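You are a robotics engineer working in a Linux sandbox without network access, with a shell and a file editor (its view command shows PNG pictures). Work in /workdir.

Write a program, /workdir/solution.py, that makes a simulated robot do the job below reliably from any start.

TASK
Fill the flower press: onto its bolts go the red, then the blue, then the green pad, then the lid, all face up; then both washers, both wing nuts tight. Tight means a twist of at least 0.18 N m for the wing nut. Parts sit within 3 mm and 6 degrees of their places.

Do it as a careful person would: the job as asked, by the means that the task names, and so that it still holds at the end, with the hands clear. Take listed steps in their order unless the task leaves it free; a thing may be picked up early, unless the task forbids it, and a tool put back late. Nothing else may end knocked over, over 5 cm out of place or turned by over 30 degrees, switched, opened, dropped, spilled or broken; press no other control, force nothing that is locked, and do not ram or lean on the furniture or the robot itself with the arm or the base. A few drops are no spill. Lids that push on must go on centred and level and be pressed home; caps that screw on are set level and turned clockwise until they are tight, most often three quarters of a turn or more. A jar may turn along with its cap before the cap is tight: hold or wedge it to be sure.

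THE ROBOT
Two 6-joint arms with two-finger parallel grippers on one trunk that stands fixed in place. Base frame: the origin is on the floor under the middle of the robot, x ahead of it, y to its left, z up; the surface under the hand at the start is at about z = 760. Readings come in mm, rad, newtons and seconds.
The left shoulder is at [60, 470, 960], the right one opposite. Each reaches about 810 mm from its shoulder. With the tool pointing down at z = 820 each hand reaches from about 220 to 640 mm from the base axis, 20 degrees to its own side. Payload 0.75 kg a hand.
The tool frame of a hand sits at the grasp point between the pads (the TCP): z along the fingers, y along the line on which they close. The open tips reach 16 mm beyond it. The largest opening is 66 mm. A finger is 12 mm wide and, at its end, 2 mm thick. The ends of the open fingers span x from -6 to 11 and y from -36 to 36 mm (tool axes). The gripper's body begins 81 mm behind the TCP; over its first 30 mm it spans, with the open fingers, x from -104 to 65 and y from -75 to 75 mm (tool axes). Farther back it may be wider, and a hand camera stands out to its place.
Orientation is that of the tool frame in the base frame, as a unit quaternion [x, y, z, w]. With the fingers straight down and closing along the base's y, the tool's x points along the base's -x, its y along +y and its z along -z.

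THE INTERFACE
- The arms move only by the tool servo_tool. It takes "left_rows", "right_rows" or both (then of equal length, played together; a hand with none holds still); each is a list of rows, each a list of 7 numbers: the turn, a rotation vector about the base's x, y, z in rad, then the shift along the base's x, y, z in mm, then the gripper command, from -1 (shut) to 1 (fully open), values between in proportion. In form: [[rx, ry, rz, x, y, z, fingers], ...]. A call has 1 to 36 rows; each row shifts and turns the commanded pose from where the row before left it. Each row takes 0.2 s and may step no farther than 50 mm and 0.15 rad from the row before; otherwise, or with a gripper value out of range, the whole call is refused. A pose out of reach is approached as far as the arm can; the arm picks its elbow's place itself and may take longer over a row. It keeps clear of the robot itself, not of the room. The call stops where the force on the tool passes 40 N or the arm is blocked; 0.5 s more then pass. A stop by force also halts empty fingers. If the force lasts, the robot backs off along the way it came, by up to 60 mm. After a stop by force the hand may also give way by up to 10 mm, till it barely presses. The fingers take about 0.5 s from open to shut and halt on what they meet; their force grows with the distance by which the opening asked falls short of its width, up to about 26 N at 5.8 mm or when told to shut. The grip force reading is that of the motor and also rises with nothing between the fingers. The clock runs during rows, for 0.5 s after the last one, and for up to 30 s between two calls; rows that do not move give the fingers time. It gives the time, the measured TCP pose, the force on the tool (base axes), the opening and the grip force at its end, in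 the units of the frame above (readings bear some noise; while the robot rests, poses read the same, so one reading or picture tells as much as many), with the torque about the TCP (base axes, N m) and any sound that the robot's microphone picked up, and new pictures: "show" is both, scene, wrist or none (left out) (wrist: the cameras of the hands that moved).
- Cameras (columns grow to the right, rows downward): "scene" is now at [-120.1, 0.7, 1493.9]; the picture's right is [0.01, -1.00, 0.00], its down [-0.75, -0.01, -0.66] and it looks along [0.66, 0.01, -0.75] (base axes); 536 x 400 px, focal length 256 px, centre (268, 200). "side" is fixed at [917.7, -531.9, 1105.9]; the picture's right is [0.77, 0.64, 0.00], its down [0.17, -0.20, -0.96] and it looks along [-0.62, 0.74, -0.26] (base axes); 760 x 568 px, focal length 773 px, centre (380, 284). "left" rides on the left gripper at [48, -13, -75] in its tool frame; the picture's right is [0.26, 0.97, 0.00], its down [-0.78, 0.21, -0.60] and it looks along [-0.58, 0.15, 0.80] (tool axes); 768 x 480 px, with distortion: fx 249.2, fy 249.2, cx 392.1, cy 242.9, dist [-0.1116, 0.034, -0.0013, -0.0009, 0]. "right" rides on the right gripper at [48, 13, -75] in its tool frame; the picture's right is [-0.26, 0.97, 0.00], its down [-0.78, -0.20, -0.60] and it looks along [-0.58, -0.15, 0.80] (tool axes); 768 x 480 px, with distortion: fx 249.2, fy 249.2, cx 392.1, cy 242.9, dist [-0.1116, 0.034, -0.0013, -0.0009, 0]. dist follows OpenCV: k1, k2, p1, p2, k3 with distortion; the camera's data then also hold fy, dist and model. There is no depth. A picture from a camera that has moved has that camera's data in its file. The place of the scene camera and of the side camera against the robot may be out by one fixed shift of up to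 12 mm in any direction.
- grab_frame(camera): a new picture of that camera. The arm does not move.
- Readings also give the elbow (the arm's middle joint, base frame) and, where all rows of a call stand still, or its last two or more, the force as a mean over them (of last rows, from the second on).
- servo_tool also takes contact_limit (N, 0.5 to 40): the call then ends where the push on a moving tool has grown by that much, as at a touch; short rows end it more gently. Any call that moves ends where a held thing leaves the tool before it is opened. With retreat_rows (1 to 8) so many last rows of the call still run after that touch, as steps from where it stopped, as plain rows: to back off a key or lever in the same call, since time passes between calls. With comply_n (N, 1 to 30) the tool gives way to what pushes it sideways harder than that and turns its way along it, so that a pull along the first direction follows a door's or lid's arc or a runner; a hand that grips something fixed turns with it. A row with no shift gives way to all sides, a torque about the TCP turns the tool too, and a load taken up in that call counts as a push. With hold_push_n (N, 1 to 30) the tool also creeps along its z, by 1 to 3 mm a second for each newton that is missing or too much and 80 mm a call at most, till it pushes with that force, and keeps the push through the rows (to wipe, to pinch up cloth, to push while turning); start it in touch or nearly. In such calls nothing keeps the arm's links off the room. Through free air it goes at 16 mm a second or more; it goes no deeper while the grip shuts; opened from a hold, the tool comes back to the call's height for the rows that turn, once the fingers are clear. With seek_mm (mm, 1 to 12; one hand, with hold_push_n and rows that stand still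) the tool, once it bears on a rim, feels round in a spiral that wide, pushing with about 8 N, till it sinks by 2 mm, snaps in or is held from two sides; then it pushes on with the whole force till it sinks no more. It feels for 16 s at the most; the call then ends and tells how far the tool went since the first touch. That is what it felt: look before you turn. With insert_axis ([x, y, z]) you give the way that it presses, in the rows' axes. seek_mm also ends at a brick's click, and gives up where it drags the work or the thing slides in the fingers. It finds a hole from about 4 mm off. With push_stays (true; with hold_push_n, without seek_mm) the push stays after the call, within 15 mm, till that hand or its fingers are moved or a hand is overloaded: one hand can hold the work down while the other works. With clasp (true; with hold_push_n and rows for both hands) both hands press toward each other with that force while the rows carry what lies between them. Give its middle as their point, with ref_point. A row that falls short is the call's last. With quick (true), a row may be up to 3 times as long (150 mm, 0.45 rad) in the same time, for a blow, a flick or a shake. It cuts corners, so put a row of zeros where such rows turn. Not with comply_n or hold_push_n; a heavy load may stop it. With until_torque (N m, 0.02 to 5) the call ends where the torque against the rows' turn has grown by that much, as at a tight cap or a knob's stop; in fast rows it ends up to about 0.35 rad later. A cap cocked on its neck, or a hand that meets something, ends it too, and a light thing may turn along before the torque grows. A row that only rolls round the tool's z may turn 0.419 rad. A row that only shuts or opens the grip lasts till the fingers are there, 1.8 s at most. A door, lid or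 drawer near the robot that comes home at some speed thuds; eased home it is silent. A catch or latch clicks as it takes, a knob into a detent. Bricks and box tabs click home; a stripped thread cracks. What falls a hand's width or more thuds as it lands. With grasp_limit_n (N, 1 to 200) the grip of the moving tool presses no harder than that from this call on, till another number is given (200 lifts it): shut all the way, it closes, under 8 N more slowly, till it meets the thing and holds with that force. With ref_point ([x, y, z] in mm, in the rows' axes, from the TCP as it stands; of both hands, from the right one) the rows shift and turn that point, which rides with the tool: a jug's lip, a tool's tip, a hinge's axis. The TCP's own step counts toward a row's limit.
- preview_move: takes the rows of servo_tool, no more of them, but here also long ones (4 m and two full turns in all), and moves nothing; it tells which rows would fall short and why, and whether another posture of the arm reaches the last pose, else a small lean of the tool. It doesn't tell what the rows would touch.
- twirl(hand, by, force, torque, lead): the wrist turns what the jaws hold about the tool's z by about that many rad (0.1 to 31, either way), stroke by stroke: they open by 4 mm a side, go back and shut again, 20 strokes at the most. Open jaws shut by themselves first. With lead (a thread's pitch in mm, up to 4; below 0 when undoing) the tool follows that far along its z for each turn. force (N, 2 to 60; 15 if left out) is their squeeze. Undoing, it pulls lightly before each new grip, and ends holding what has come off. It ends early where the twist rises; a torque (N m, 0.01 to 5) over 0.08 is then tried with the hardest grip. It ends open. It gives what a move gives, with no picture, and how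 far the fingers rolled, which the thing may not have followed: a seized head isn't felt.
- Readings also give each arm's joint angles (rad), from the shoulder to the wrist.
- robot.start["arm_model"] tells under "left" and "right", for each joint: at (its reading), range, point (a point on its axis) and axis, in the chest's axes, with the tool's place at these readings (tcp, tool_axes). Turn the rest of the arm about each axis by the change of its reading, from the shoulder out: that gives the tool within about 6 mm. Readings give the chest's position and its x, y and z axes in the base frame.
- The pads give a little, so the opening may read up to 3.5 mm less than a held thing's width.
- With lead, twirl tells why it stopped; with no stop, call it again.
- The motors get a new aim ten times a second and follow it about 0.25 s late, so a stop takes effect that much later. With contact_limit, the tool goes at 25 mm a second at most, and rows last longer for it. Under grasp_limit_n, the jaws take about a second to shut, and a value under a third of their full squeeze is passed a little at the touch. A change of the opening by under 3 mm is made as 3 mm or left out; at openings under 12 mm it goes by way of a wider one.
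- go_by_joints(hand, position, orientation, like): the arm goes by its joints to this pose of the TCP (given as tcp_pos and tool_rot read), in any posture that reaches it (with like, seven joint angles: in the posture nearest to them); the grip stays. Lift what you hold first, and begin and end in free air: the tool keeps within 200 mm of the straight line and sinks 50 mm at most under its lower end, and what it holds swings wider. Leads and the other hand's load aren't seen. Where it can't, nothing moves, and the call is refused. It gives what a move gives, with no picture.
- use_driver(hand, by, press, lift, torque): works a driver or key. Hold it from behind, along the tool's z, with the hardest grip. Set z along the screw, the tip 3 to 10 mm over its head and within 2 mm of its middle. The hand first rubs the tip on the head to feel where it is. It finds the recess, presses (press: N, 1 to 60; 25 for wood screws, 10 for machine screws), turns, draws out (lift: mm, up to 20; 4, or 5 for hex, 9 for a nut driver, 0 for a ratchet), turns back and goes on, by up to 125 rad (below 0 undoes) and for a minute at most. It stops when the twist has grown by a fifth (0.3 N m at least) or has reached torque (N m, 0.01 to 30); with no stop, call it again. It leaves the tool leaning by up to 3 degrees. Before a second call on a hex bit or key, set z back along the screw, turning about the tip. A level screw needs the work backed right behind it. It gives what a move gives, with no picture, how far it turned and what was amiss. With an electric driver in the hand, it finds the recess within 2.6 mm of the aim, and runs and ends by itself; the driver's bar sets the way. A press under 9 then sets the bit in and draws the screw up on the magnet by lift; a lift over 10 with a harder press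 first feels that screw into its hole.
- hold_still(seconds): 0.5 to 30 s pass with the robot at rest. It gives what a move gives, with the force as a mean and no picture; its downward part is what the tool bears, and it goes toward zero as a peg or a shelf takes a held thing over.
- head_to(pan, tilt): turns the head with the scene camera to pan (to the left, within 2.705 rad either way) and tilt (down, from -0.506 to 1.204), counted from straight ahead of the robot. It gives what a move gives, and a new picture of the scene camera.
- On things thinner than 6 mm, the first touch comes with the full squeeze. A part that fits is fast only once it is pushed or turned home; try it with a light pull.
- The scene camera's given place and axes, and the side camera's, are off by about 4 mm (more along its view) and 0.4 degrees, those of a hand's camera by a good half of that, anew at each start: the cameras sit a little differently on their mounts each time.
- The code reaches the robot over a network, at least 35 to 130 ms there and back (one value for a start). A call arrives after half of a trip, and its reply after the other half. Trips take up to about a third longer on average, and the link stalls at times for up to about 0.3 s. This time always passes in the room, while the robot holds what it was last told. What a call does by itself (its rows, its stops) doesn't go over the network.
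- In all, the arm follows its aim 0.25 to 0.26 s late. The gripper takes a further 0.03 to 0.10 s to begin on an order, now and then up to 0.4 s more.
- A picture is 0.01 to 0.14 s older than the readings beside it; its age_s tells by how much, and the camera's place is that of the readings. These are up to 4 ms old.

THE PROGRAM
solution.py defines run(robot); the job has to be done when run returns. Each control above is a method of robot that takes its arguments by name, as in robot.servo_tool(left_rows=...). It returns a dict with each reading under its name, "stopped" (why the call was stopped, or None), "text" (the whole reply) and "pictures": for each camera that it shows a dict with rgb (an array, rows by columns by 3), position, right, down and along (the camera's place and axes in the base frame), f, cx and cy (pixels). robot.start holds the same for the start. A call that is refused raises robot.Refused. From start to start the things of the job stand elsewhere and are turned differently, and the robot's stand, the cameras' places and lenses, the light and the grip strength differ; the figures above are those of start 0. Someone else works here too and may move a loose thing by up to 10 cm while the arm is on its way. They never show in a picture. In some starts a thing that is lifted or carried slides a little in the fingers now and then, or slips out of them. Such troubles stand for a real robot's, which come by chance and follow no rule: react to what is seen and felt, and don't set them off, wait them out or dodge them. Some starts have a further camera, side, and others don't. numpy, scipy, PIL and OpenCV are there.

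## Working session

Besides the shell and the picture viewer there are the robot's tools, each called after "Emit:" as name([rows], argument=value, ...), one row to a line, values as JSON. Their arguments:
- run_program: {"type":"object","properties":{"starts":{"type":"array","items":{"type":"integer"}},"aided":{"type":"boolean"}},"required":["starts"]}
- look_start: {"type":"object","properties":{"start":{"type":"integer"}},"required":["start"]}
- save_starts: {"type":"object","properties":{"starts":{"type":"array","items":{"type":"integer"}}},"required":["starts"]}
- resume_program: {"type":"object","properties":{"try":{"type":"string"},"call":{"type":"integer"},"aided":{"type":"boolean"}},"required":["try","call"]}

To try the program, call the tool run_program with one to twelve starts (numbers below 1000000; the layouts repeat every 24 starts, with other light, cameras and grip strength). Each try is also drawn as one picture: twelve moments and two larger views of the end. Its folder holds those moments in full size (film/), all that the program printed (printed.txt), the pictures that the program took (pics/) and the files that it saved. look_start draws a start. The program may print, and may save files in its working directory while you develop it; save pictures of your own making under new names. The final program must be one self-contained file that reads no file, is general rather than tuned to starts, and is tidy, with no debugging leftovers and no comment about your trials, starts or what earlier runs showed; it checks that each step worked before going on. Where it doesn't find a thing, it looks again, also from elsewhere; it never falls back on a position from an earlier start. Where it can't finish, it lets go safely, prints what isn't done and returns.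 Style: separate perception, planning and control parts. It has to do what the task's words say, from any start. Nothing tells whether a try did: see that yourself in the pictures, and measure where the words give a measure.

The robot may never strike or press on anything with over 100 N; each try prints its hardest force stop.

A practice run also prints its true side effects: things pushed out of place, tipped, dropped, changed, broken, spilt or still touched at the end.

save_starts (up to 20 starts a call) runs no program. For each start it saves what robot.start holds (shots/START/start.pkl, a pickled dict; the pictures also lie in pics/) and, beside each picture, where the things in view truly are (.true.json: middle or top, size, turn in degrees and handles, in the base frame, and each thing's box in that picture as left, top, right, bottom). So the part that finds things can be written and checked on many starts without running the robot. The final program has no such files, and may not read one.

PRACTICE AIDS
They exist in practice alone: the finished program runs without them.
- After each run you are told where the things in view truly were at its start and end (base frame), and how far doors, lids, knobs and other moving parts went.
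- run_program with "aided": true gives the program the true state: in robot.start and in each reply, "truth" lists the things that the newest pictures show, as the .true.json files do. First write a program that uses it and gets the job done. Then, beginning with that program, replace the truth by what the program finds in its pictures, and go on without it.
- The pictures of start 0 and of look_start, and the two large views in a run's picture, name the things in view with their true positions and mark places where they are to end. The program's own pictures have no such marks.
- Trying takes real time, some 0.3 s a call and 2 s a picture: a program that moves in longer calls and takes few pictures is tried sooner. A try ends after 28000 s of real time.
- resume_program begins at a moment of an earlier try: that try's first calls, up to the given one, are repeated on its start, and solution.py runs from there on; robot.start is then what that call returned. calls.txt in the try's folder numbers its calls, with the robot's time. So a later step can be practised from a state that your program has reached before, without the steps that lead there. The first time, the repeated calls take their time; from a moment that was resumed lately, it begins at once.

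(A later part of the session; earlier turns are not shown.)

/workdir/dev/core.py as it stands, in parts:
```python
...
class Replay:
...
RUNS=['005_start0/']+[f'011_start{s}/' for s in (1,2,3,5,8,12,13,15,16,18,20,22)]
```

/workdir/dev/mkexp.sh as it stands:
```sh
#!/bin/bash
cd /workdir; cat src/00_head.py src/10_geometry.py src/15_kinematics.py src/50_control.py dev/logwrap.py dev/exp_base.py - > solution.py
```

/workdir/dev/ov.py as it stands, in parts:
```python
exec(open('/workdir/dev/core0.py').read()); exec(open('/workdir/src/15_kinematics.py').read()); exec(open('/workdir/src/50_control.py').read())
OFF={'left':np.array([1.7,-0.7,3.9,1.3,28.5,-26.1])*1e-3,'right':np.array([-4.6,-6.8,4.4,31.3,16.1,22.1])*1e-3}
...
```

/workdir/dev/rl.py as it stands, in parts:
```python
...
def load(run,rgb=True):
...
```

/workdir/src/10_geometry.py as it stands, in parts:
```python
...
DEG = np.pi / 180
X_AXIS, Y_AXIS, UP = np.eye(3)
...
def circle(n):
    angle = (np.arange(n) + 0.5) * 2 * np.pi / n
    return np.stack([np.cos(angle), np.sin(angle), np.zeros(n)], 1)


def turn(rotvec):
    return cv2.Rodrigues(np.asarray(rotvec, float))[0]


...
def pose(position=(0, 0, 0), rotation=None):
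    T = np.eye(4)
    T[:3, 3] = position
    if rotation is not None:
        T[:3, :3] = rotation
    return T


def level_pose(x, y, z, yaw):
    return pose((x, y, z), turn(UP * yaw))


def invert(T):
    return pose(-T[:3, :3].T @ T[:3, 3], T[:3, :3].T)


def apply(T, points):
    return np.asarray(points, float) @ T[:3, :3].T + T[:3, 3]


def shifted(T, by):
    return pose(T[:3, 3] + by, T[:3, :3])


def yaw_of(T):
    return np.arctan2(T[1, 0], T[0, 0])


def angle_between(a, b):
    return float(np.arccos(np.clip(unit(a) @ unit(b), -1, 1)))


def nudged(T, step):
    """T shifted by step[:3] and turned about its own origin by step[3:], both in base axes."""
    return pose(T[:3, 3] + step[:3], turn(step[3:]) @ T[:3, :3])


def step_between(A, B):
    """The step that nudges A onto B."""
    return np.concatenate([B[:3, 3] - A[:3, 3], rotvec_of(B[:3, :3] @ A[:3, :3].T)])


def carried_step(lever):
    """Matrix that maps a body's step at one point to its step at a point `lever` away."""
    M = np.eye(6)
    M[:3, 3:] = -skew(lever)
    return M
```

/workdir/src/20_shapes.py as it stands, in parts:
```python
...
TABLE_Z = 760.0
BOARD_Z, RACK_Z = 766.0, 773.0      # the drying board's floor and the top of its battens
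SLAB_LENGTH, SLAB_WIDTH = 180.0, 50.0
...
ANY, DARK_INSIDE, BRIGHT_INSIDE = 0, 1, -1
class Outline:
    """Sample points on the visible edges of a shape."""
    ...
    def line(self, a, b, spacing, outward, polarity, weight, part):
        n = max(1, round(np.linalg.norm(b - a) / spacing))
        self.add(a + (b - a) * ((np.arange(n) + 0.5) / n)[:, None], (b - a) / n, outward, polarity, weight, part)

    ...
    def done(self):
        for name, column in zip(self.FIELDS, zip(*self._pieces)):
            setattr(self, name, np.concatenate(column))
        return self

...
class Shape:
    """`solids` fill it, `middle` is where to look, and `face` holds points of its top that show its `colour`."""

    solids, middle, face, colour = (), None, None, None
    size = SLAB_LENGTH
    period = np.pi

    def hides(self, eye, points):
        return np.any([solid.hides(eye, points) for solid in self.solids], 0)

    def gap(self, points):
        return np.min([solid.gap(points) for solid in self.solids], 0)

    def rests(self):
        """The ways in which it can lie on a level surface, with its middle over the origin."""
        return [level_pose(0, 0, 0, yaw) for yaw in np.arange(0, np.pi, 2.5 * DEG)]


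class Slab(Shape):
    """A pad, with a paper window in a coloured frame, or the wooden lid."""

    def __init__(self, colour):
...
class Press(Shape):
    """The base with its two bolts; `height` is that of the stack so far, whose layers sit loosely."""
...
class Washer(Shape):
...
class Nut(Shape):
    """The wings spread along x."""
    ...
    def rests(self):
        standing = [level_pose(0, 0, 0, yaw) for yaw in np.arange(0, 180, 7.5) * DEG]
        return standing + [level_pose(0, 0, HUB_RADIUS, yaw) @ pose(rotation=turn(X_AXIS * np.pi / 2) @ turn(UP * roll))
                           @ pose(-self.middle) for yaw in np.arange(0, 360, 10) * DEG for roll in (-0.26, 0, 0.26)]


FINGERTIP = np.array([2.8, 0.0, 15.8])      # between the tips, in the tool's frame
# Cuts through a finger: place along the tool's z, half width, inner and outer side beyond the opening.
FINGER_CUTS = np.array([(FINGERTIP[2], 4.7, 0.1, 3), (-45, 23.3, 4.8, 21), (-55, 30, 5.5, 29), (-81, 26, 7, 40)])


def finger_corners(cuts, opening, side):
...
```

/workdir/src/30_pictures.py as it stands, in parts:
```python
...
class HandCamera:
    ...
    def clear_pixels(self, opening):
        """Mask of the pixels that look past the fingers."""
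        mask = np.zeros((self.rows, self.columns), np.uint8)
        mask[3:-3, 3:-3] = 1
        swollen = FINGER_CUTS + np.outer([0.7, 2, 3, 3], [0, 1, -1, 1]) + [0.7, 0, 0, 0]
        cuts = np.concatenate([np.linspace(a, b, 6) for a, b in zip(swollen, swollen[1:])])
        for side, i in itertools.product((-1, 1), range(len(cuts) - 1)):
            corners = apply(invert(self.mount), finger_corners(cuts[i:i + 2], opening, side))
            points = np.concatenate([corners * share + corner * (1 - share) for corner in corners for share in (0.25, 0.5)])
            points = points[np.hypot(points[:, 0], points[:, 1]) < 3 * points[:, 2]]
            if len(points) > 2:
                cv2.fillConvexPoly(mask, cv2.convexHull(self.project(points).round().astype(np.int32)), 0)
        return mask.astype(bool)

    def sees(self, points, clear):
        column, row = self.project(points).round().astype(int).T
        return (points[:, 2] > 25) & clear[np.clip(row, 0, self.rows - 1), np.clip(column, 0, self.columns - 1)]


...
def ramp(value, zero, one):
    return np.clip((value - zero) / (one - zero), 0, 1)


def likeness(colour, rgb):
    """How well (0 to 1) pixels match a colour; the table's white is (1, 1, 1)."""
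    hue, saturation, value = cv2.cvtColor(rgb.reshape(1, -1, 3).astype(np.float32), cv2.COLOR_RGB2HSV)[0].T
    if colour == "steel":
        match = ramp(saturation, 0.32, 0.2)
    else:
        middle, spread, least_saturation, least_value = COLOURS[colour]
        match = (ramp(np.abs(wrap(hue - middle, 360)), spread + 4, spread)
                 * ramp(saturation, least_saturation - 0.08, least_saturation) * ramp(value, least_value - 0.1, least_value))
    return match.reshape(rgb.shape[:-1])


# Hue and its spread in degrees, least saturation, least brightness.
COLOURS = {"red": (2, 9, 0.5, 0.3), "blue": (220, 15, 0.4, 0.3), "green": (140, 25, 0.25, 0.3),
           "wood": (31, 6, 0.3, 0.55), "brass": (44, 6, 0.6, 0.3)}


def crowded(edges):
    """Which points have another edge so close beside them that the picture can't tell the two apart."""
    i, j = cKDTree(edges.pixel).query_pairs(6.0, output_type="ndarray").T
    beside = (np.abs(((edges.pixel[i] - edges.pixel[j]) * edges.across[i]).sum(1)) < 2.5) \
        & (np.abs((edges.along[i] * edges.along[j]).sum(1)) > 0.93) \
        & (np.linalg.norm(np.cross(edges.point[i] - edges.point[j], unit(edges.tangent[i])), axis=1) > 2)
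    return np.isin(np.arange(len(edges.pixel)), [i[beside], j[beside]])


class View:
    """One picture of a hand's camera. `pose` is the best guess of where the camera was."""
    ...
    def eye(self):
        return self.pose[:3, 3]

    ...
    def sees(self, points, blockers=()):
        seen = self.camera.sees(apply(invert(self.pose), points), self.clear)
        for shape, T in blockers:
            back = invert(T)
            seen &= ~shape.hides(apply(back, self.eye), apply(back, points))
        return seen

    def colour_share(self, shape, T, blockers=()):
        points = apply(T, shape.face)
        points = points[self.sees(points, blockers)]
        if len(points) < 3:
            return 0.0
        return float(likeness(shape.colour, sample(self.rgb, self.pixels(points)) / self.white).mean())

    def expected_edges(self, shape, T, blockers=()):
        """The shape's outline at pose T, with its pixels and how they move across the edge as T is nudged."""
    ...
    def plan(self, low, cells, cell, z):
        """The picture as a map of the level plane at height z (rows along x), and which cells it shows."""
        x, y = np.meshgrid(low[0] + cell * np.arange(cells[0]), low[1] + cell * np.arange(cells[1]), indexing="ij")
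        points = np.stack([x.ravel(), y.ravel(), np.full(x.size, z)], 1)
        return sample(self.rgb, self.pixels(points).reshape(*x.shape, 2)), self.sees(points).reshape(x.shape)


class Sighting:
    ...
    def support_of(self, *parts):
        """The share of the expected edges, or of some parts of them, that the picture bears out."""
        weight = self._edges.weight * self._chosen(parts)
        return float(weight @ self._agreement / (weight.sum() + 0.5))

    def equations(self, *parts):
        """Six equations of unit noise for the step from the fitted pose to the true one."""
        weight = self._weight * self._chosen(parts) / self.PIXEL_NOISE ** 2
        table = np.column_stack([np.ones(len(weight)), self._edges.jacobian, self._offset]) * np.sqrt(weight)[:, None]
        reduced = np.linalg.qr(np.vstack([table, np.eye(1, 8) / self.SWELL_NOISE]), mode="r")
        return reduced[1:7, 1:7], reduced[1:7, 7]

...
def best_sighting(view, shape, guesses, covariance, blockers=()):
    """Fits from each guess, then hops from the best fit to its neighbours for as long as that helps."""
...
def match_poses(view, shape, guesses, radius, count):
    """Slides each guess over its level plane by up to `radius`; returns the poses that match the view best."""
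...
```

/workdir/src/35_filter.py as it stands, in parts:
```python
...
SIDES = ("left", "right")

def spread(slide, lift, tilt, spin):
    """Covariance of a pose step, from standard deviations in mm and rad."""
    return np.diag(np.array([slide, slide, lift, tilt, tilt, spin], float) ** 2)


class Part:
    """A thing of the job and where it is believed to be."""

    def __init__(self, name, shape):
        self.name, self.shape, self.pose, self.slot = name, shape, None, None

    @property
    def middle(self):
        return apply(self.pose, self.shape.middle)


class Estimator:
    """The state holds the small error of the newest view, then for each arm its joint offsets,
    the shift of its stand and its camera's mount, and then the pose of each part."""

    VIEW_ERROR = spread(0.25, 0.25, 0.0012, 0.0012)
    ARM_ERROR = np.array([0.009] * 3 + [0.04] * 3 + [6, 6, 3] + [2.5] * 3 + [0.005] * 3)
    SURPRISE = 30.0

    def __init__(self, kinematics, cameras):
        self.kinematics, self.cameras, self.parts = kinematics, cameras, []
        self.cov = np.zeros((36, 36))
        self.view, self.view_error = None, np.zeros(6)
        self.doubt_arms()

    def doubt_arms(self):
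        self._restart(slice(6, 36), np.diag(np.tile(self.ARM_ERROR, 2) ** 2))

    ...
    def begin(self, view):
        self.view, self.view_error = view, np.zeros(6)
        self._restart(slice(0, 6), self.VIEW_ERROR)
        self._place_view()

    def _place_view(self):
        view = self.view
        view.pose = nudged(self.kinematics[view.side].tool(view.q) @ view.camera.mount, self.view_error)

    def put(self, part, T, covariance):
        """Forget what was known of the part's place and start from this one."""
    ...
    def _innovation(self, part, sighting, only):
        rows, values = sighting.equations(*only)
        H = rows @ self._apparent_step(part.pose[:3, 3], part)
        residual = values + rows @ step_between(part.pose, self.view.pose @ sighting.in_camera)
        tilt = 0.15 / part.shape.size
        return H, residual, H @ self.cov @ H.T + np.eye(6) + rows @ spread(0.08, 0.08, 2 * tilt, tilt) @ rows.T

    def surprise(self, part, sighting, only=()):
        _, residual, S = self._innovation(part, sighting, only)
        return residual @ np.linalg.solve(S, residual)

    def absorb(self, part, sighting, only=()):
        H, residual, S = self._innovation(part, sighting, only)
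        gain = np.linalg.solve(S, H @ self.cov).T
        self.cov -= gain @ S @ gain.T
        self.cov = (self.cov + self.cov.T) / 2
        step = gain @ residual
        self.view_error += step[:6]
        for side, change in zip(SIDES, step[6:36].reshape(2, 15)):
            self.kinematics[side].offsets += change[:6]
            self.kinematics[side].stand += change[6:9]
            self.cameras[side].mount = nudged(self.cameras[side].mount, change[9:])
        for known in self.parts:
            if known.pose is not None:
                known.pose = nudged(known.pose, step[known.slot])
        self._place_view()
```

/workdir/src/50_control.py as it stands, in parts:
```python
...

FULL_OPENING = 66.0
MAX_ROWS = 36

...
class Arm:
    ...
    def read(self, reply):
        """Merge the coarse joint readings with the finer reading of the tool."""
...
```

```bash
cd /workdir; python3 - <<'E'
s=open('src/20_shapes.py').read()
s=s.replace("FINGERTIP = np.array([2.8, 0.0, 15.8])","FINGERTIP = np.array([3.0, 0.0, 15.8])")
s=s.rstrip('\n')+'''


class OpenFingers(Shape):
    """The edges of the fingers' ends that their own camera sees, in the tool's frame."""

    size = FULL_OPENING
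    EDGES = np.array([[(8.89, 2.88, 13.48), (13.07, 11.08, -6.52), (1, 1, 0.5)],
                      [(7.6, -0.18, 14.98), (-0.2, -0.18, 14.98), (0, 0, 1)],
                      [(-1.71, -0.03, 13.48), (-15.91, 3.85, -26.52), (-1, -1, 0)]])

    def outline(self, eye):
        out = Outline()
        for side in (-1, 1):
            for a, b, outward in self.EDGES * [1, side, 1]:
                gap = Y_AXIS * side * FULL_OPENING / 2
                out.line(a + gap, b + gap, 1.5, outward, DARK_INSIDE, 1.0, "finger")
        return out.done()

'''
s=s.replace("FINGERTIP = np.array","FULL_OPENING = 66.0\nFINGERTIP = np.array")
s=s.replace('''        return [level_pose(0, 0, 0, yaw) for yaw in np.arange(0, np.pi, 2.5 * DEG)]
''','''        return [level_pose(0, 0, 0, yaw) for yaw in np.arange(0, np.pi, 2.5 * DEG)]

    def freedom(self, T):
        """Covariance of a pose that was matched as resting at T."""
        return spread(3, 0.15, 0.002, 0.1)
''').replace("    period = np.pi\n","")
s=s.replace('''for roll in (-0.26, 0, 0.26)]
''','''for roll in (-0.26, 0, 0.26)]

    def freedom(self, T):
        if T[2, 2] > 0.7:
            return spread(3, 0.15, 0.005, 0.1)
        roll = np.append(np.zeros(3), 0.15 * T[:3, 2])
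        return spread(3, 0.3, 0.02, 0.1) + np.outer(roll, roll)
''')
open('src/20_shapes.py','w').write(s)
s=open('src/50_control.py').read(); s=s.replace("FULL_OPENING = 66.0\n",""); open('src/50_control.py','w').write(s)
s=open('src/35_filter.py').read()
a=s.index("def spread("); b=s.index("class Part")
sp=s[a:b]; s=s[:a]+s[b:]
s=s.replace('''    def absorb(self, part, sighting, only=()):
        H, residual, S = self._innovation(part, sighting, only)
''','''    def absorb(self, part, sighting, only=()):
        self._update(*self._innovation(part, sighting, only))

    def absorb_fingers(self, side, rgb):
        """Measure a camera's mount against the fully open fingers in its picture."""
        camera, first = self.cameras[side], 15 + 15 * SIDES.index(side)
        view = View(rgb, camera, side, None, None)
        view.pose = camera.mount
        J = -carried_step(-view.eye) @ np.eye(6, len(self.cov), first)
        starts = [pose((x, y, 0)) for x in (-3, 0, 3) for y in (-3, 0, 3)]
        sighting = best_sighting(view, OpenFingers(), starts, spread(3, 3, 0.006, 0.006))
        if sighting.support > 0.7:
            rows, values = sighting.equations()
            H = rows @ J
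            self._update(H, values + rows @ step_between(np.eye(4), view.pose @ sighting.in_camera),
                         H @ self.cov @ H.T + np.eye(6) + rows @ spread(0.15, 0.3, 0.002, 0.002) @ rows.T)

    def _update(self, H, residual, S):
''').replace('''                known.pose = nudged(known.pose, step[known.slot])
        self._place_view()''','''                known.pose = nudged(known.pose, step[known.slot])
        if self.view:
            self._place_view()''').replace("    SURPRISE = 30.0\n","")
open('src/35_filter.py','w').write(s)
s=open('src/10_geometry.py').read(); s=s.rstrip('\n')+'\n\n\n'+sp.rstrip('\n')+'''


def tilt_of(T):
    return angle_between(T[:3, 2], UP)


def flat_distance(a, b):
    return np.linalg.norm((np.asarray(a) - b)[..., :2], axis=-1)

'''; open('src/10_geometry.py','w').write(s)
s=open('src/30_pictures.py').read()
s=s.replace('''        swollen = FINGER_CUTS + np.outer([0.7, 2, 3, 3], [0, 1, -1, 1]) + [0.7, 0, 0, 0]''','''        if opening is None:
            return mask.astype(bool)
        swollen = FINGER_CUTS + np.outer([1, 2, 3, 3], [0, 1, -1, 1]) + [0.7, 0, 0, 0]''')
a=s.index("# Hue and its spread"); b=s.index("def crowded")
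s=s[:a]+s[b:]
s=s.replace("def likeness(",'''# Hue and its spread in degrees, least saturation, least brightness.
COLOURS = {"red": (2, 7, 0.45, 0.5), "blue": (222, 12, 0.45, 0.5), "green": (139, 18, 0.2, 0.45),
           "wood": (31, 5, 0.3, 0.6), "brass": (47, 9, 0.56, 0.3)}


def likeness(''')
open('src/30_pictures.py','w').write(s)
E
cat > src/40_scene.py <<'E'

# ======================================================================================
# Perception 4: finding the parts and keeping track of them
# ======================================================================================

AREA_LOW, AREA_CELLS, AREA_CELL = np.array([190.0, -480.0]), (200, 320), 3.0
AREA = np.dstack([*np.meshgrid(*(low + AREA_CELL * np.arange(n) for low, n in zip(AREA_LOW, AREA_CELLS)), indexing="ij"),
                  np.full(AREA_CELLS, TABLE_Z)])
LEAST_SUPPORT = {Slab: 0.62, Press: 0.55, Washer: 0.6, Nut: 0.33}


def rest_prior(T):
    """A slab's pose and its covariance; set level where it lies on the table or on the rack."""
    for z in (TABLE_Z, RACK_Z):
        if abs(T[2, 3] - z) < 2 and abs(T[2, 0]) < 1 * DEG and abs(T[2, 1]) < 2 * DEG:
            return level_pose(*T[:2, 3], z, yaw_of(T)), spread(3, 0.15, 0.002, 0.1)
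    return T, spread(5, 8, 0.1, 0.1)


class Scene:
    def __init__(self, kinematics, cameras):
        self.estimator = Estimator(kinematics, cameras)
        self.press = Part("press", Press())
        self.slabs = [Part(colour + " pad", Slab(colour)) for colour in ("red", "blue", "green")] + [Part("lid", Slab("wood"))]
        self.small = []                     # loose washers and nuts
        self.load = None                    # shape and pose of what a hand holds in the newest view
        self.bare_votes = np.zeros(AREA_CELLS)

    @property
    def parts(self):
        return [part for part in (self.press, *self.slabs, *self.small) if part.pose is not None]

    def blockers(self, but=None):
        return [(part.shape, part.pose) for part in self.parts if part is not but] + ([self.load] if self.load else [])

    # ---- The table

    def _area_plan(self, view, z, but=None):
        """Colours of the work area at height z, and which cells the view shows well and clear of known parts."""
        rgb, shown = view.plan(AREA_LOW, AREA_CELLS, AREA_CELL, z)
        shown &= flat_distance(AREA, view.eye) < 1.3 * (view.eye[2] - z)
        shown[shown] = view.sees(AREA[shown] + UP * (z - TABLE_Z), self.blockers(but))
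        return rgb / view.white, shown

    def note_table(self, view):
        rgb, shown = self._area_plan(view, TABLE_Z)
        bare = (rgb.min(2) > 0.55) & (rgb.min(2) > 0.8 * rgb.max(2))
        self.bare_votes += shown * np.where(bare, 1.0, -1.5)

    def bare_table(self):
        """Mask of the white table top, as far as it was seen around the press."""
        regions, _ = ndimage.label(ndimage.binary_opening(self.bare_votes > 0, iterations=2))
        near = regions[flat_distance(AREA, self.press.middle) < 160]
        return regions == np.bincount(near[near > 0], minlength=2)[1:].argmax() + 1

    def surface_under(self, point):
        """Height of the surface at a point, and whether that is the plain table."""
        if self.press.pose is not None:
            x, y, _ = np.abs(apply(invert(self.press.pose), point))
            if x < SLAB_LENGTH / 2 and y < SLAB_WIDTH / 2:
                return TABLE_Z + self.press.shape.height, False
        votes = self.bare_votes[np.abs(flat_distance(AREA, point) - 24) < 4]
        return (BOARD_Z, False) if (votes < 0).mean() > 0.5 else (TABLE_Z, True)

    # ---- Finding

    def _convincing(self, view, shape, sighting, blockers):
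        return (sighting.support > LEAST_SUPPORT[type(shape)] and sighting.amount > 0.35 * shape.size
                and view.colour_share(shape, sighting.pose, blockers) > 0.5)

    def find_slab(self, view, part):
        """The best sighting of a pad, the lid or the press anywhere in the view, or None."""
        shape, blockers, is_press = part.shape, self.blockers(part), part is self.press
        rgb, shown = self._area_plan(view, TABLE_Z + shape.height + 5, part)
        cells = AREA[ndimage.binary_opening(shown & (likeness(shape.colour, rgb) > 0.5), iterations=2)]
        if len(cells) < 40:
            return None
        low, high, found = cells.min(0), cells.max(0), []
        for z in (TABLE_Z,) if is_press else (TABLE_Z + 1, RACK_Z - 1):
            centre = np.append((low + high)[:2] / 2, z)
            guesses = match_poses(view, shape, [shifted(T, centre) for T in shape.rests()], max(high - low) / 2 + 60, 3)
            for T in guesses:
                if view.colour_share(shape, T, blockers) > 0.4:
                    doubt = self.estimator.doubt(T[:3, 3]) + (shape.freedom(T) if is_press else spread(4, 6, 0.08, 0.1))
                    found.append(best_sighting(view, shape, [T], doubt, blockers))
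        found = [s for s in found if self._convincing(view, shape, s, blockers)
                 and view.sees(apply(s.pose, shape.face), blockers).mean() > 0.7 and s.support_of("hole", "bolt") > 0.5]
        return max(found, key=lambda s: s.support, default=None)

    def blobs(self, view, shape):
        """Places in the view that might hold a loose washer or nut, the most striking first."""
        rgb, shown = self._area_plan(view, TABLE_Z + 7)
        if shape.colour == "steel":
            coarse = np.clip(rgb * 180, 0, 255).astype(np.uint8)
            around = cv2.medianBlur(coarse, 17).astype(float)
            mass = likeness("steel", rgb) * ramp(np.abs(coarse - around).max(2) / (around.max(2) + 10), 0.08, 0.25)
        else:
            mass = likeness(shape.colour, rgb)
        mass = ndimage.gaussian_filter(mass * ndimage.binary_erosion(shown), 0.2 * shape.size / AREA_CELL)
        peaks = (mass == ndimage.maximum_filter(mass, int(shape.size / AREA_CELL))) & (mass > 0.25)
        return AREA[peaks][np.argsort(-mass[peaks])] + UP * 7

    def small_sightings(self, view, shape, point, radius, but=None):
        """Sightings of a washer or nut near a point, each with its prior pose and covariance; the best first."""
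        z, plain = self.surface_under(point)
        rests = [shifted(T, np.append(point[:2], z)) for T in shape.rests()]
        blockers, found = self.blockers(but), []
        for T in match_poses(view, shape, rests, radius, 5):
            freedom = shape.freedom(T) + (0 if plain else spread(0, 3, 0.15, 0))
            sighting = best_sighting(view, shape, [T], freedom + self.estimator.doubt(point), blockers)
            if self._convincing(view, shape, sighting, blockers):
                found.append((sighting, T, freedom))
        return sorted(found, key=lambda entry: -entry[0].support)

    # ---- Tracking

    def follow(self, view, part):
        """A sighting of the part about where it is believed to be, or None."""
        shape, blockers = part.shape, self.blockers(part)
        if view.expected_edges(shape, part.pose, blockers).weight.sum() < 0.35 * shape.size:
            return None
        doubt = self.estimator.doubt(part.pose[:3, 3], part) + spread(1, 0.5, 0.005, 0.01)
        guesses, sideways = [part.pose], np.sqrt(doubt[0, 0] + doubt[1, 1])
        if sideways > 2.5:
            turns = np.arange(-4, 5) * 5 / shape.size
            guesses += match_poses(view, shape, [nudged(part.pose, np.eye(6)[5] * a) for a in turns], 4 * sideways, 2)
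        sighting = best_sighting(view, shape, guesses, doubt, blockers)
        return sighting if self._convincing(view, shape, sighting, blockers) else None

    def study(self, view):
        """Learn the arm's errors from the big parts in a view, and add those that are new."""
        self.estimator.begin(view)
        big = [*self.slabs[:3], self.press, self.slabs[3]]
        known = [part for part in big if part.pose is not None and np.linalg.norm(part.middle - view.eye) < 330]
        for part in sorted(known, key=lambda part: -view.expected_edges(part.shape, part.pose).weight.sum()):
            sighting = self.follow(view, part)
            if sighting and sighting.amount > 90 and self.estimator.surprise(part, sighting) < 60:
                self.estimator.absorb(part, sighting)
        for part in big:
            sighting = part.pose is None and self.find_slab(view, part)
            if sighting:
                T = sighting.pose
                if part is self.press:
                    self.estimator.put(part, level_pose(*T[:2, 3], TABLE_Z, yaw_of(T)), spread(50, 0.3, 0.003, 0.3))
                else:
                    self.estimator.put(part, T, spread(50, 30, 0.3, 0.3))
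                self.estimator.absorb(part, sighting)

    def restudy(self, views):
        """Go over the views afresh, now that the arms' errors are about known."""
        self.estimator.doubt_arms()
        for side in SIDES:
            self.estimator.absorb_fingers(side, np.mean([view.rgb for view in views if view.side == side], 0))
        for part in self.parts:
            T, covariance = rest_prior(part.pose)
            self.estimator.put(part, T, covariance + spread(20, 0, 0, 0))
        for view in views:
            self.study(view)

E
cat > /tmp/t9.py <<'E'
exec(open('/workdir/dev/core.py').read())
TN={'poppy pad':'red pad','cornflower pad':'blue pad','blotter pad':'green pad','flower press lid':'lid','flower press base':'press'}
np.set_printoptions(precision=1)
out=[]
for run in RUNS[1:][int(sys.argv[1])::2]:
    t0=time.time(); R=Replay(run); sc=Scene(R.est.kinematics,R.cams); R.est=sc.estimator
    views=[]
    for h in SIDES:
        sc.estimator.absorb_fingers(h,R.L[0][2]['pictures'][h]['rgb'])
        for i in [i for i in R.idx if h in R.L[i][2]['pictures']][:11]: v=R.view(i); sc.study(v); views.append(v)
    t1=time.time(); sc.restudy(views); t2=time.time()
    tr={TN[t['name']]:t for v in views for t in v.truth if t['name'] in TN}; msg=''
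    for p in [sc.press]+sc.slabs:
        t=tr[p.name]
        if p.pose is None: msg+=p.name+' MISSING '; continue
        e=apply(p.pose,UP*t['size'][2]/2)-t['centre']; msg+='%s %s t%.0f/%d '%(p.name[0],e,tilt_of(p.pose)/DEG,t['tilt'])
    print(run[9:],'%.0f %.0f'%(t1-t0,t2-t1),' '.join(msg.split()),flush=True)
    for v in views: sc.estimator.begin(v); sc.note_table(v)
    for i in R.idx:
        v=R.view(i); T=[t for t in v.truth+R.L[0][2]['truth'] if t['name'] in('wing nut','thick washer')]
        for sh,n in ((Washer(),'thick washer'),(Nut(),'wing nut')):
            got=[]
            for k,b in enumerate(sc.blobs(v,sh)[:6]):
                f=sc.small_sightings(v,sh,b,12); t=min([t for t in T if t['name']==n],key=lambda t:flat_distance(t['centre'],b-e))
                true=flat_distance(t['centre'],b-e)<16; got+=[t['centre']]*int(true)
                s=f[0][0] if f else None
                ang=angle_between(s.pose[:3,2],turn(UP*t['yaw']*DEG)@turn(X_AXIS*t['tilt']*DEG)@UP)/DEG if s else -1
                out.append((run,i,n,true,k,np.linalg.norm(b-v.eye),s.support if s else 0,ang,tuple(b[:2])))
            for c in set(tuple(t['centre']) for t in v.truth if t['name']==n):
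                if list(c) not in got and v.sees(np.array(c)+e+circle(8)*15,sc.blockers()).all() and flat_distance(c,v.eye)<v.eye[2]-767: out.append((run,i,n,True,-1,np.linalg.norm(c-v.eye),0,-1,c))
    cv2.imwrite(f'/tmp/bare{run[9:-1]}.png',(sc.bare_table()*128+(sc.bare_votes>=0)*127).astype(np.uint8)[::-1,::-1])
pickle.dump(out,open(f'/tmp/o{sys.argv[1]}.pkl','wb'))
E
cat > /tmp/t9b.py <<'E'
import pickle,numpy as np
o=pickle.load(open('/tmp/o0.pkl','rb'))+pickle.load(open('/tmp/o1.pkl','rb'))
for n in ('thick washer','wing nut'):
    for lo,hi in ((0,150),(150,210),(210,270),(270,500)):
        a=[x for x in o if x[2]==n and lo<=x[5]<hi]; t=[x for x in a if x[3]]; f=[x for x in a if not x[3]]; g=[x[6] for x in t if 0<=x[7]<12]
        print(n,lo,'true',len(t),'noblob',sum(x[4]<0 for x in t),'nofit',sum(x[4]>=0 and x[6]==0 for x in t),'wrong',sorted(round(x[6],2) for x in t if x[7]>=12),'ok',np.percentile(g,[0,10,50]).round(2) if g else '','false',len(f),sorted(round(x[6],2) for x in f if x[6])[-8:])
print([(x[0][9:],x[1],x[2][0],round(x[6],2),tuple(int(v) for v in x[8])) for x in o if not x[3] and x[6]>.38][:20])
E
export OMP_NUM_THREADS=1 OPENBLAS_NUM_THREADS=1; time (python3 /tmp/t9.py 0 & python3 /tmp/t9.py 1; wait); python3 /tmp/t9b.py
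```

```text
1/ 22 4 p [-3.4 -0.5 0.5] t0/0 r [-3.5 -1.2 1.2] t0/0 b [-4. -0.4 0.8] t0/0 g [-3.9 -1.2 0.5] t0/0 l [-3. -1.2 0.4] t7/7
2/ 42 4 p [2.5 4.2 0.5] t0/0 r [-1.5 3.4 5.7] t0/0 b [-3. 4.4 6.1] t0/0 g [-3.2 3.7 6.1] t0/0 l [1.2 4.9 4.8] t1/0
5/ 32 3 p [-0.3 1.5 0.2] t0/0 r [-0.5 1.2 0.5] t0/0 b [-1. 1.8 0.7] t0/0 g [-1. 1.3 0.6] t0/0 l [-0.4 1.6 -0. ] t0/0
3/ 43 4 p [-7. 12.6 0.4] t0/0 r [-3.5 7.9 0.5] t0/0 b [-10.3 10.6 0.5] t0/0 g [-10.4 8. 0.6] t0/0 l [-0.8 12.9 1.9] t4/4
12/ 20 3 p [6.4 0.6 0.4] t0/0 r [6.5 1. 0.7] t0/0 b [6.3 0.8 0.6] t0/0 g [6.2 1.3 0.4] t0/0 l [ 7. 0.5 -0.2] t10/10
8/ 44 3 p [ 4.8 -0.9 0.3] t0/0 r [ 4.1 -0.4 0.5] t0/0 b [ 4.6 -0.6 0.6] t0/0 g [ 4.5 -0.1 0.5] t0/0 l [ 4.2 -1.7 0.3] t4/4
Still running in the background as job /tmp/bash_jobs.1000/de01c6fa3e7a (pid 3211).
```

```bash
cd /workdir; ls; ls src dev runs | head -100; cat /tmp/bash_jobs.1000/de01c6fa3e7a/stdout | tail -120; cat /tmp/bash_jobs.1000/de01c6fa3e7a/rc
```

```text
dev
pics
runs
shots
solution.py
src
start0
viz
dev:
ba0.py
ba1.py
cal.pkl
core.py
core0.py
em.py
exp_base.py
kin.py
logwrap.py
mkexp.sh
montage.py
ov.py
rl.py
sag.py
sag2.py
sag3.py
sh.py
shapes_old.py

runs:
003_start0
004_start0
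005_start0
006_start0
006_start1
006_start2
006_start3
007_start0
008_start0
009_start0
010_start0
011_start1
011_start12
011_start13
011_start15
011_start16
011_start18
011_start2
011_start20
011_start22
011_start3
011_start5
011_start8

src:
00_head.py
10_geometry.py
15_kinematics.py
20_shapes.py
30_pictures.py
35_filter.py
40_scene.py
50_control.py
1/ 22 4 p [-3.4 -0.5 0.5] t0/0 r [-3.5 -1.2 1.2] t0/0 b [-4. -0.4 0.8] t0/0 g [-3.9 -1.2 0.5] t0/0 l [-3. -1.2 0.4] t7/7
2/ 42 4 p [2.5 4.2 0.5] t0/0 r [-1.5 3.4 5.7] t0/0 b [-3. 4.4 6.1] t0/0 g [-3.2 3.7 6.1] t0/0 l [1.2 4.9 4.8] t1/0
5/ 32 3 p [-0.3 1.5 0.2] t0/0 r [-0.5 1.2 0.5] t0/0 b [-1. 1.8 0.7] t0/0 g [-1. 1.3 0.6] t0/0 l [-0.4 1.6 -0. ] t0/0
3/ 43 4 p [-7. 12.6 0.4] t0/0 r [-3.5 7.9 0.5] t0/0 b [-10.3 10.6 0.5] t0/0 g [-10.4 8. 0.6] t0/0 l [-0.8 12.9 1.9] t4/4
12/ 20 3 p [6.4 0.6 0.4] t0/0 r [6.5 1. 0.7] t0/0 b [6.3 0.8 0.6] t0/0 g [6.2 1.3 0.4] t0/0 l [ 7. 0.5 -0.2] t10/10
8/ 44 3 p [ 4.8 -0.9 0.3] t0/0 r [ 4.1 -0.4 0.5] t0/0 b [ 4.6 -0.6 0.6] t0/0 g [ 4.5 -0.1 0.5] t0/0 l [ 4.2 -1.7 0.3] t4/4cat: /tmp/bash_jobs.1000/de01c6fa3e7a/rc: No such file or directory
```

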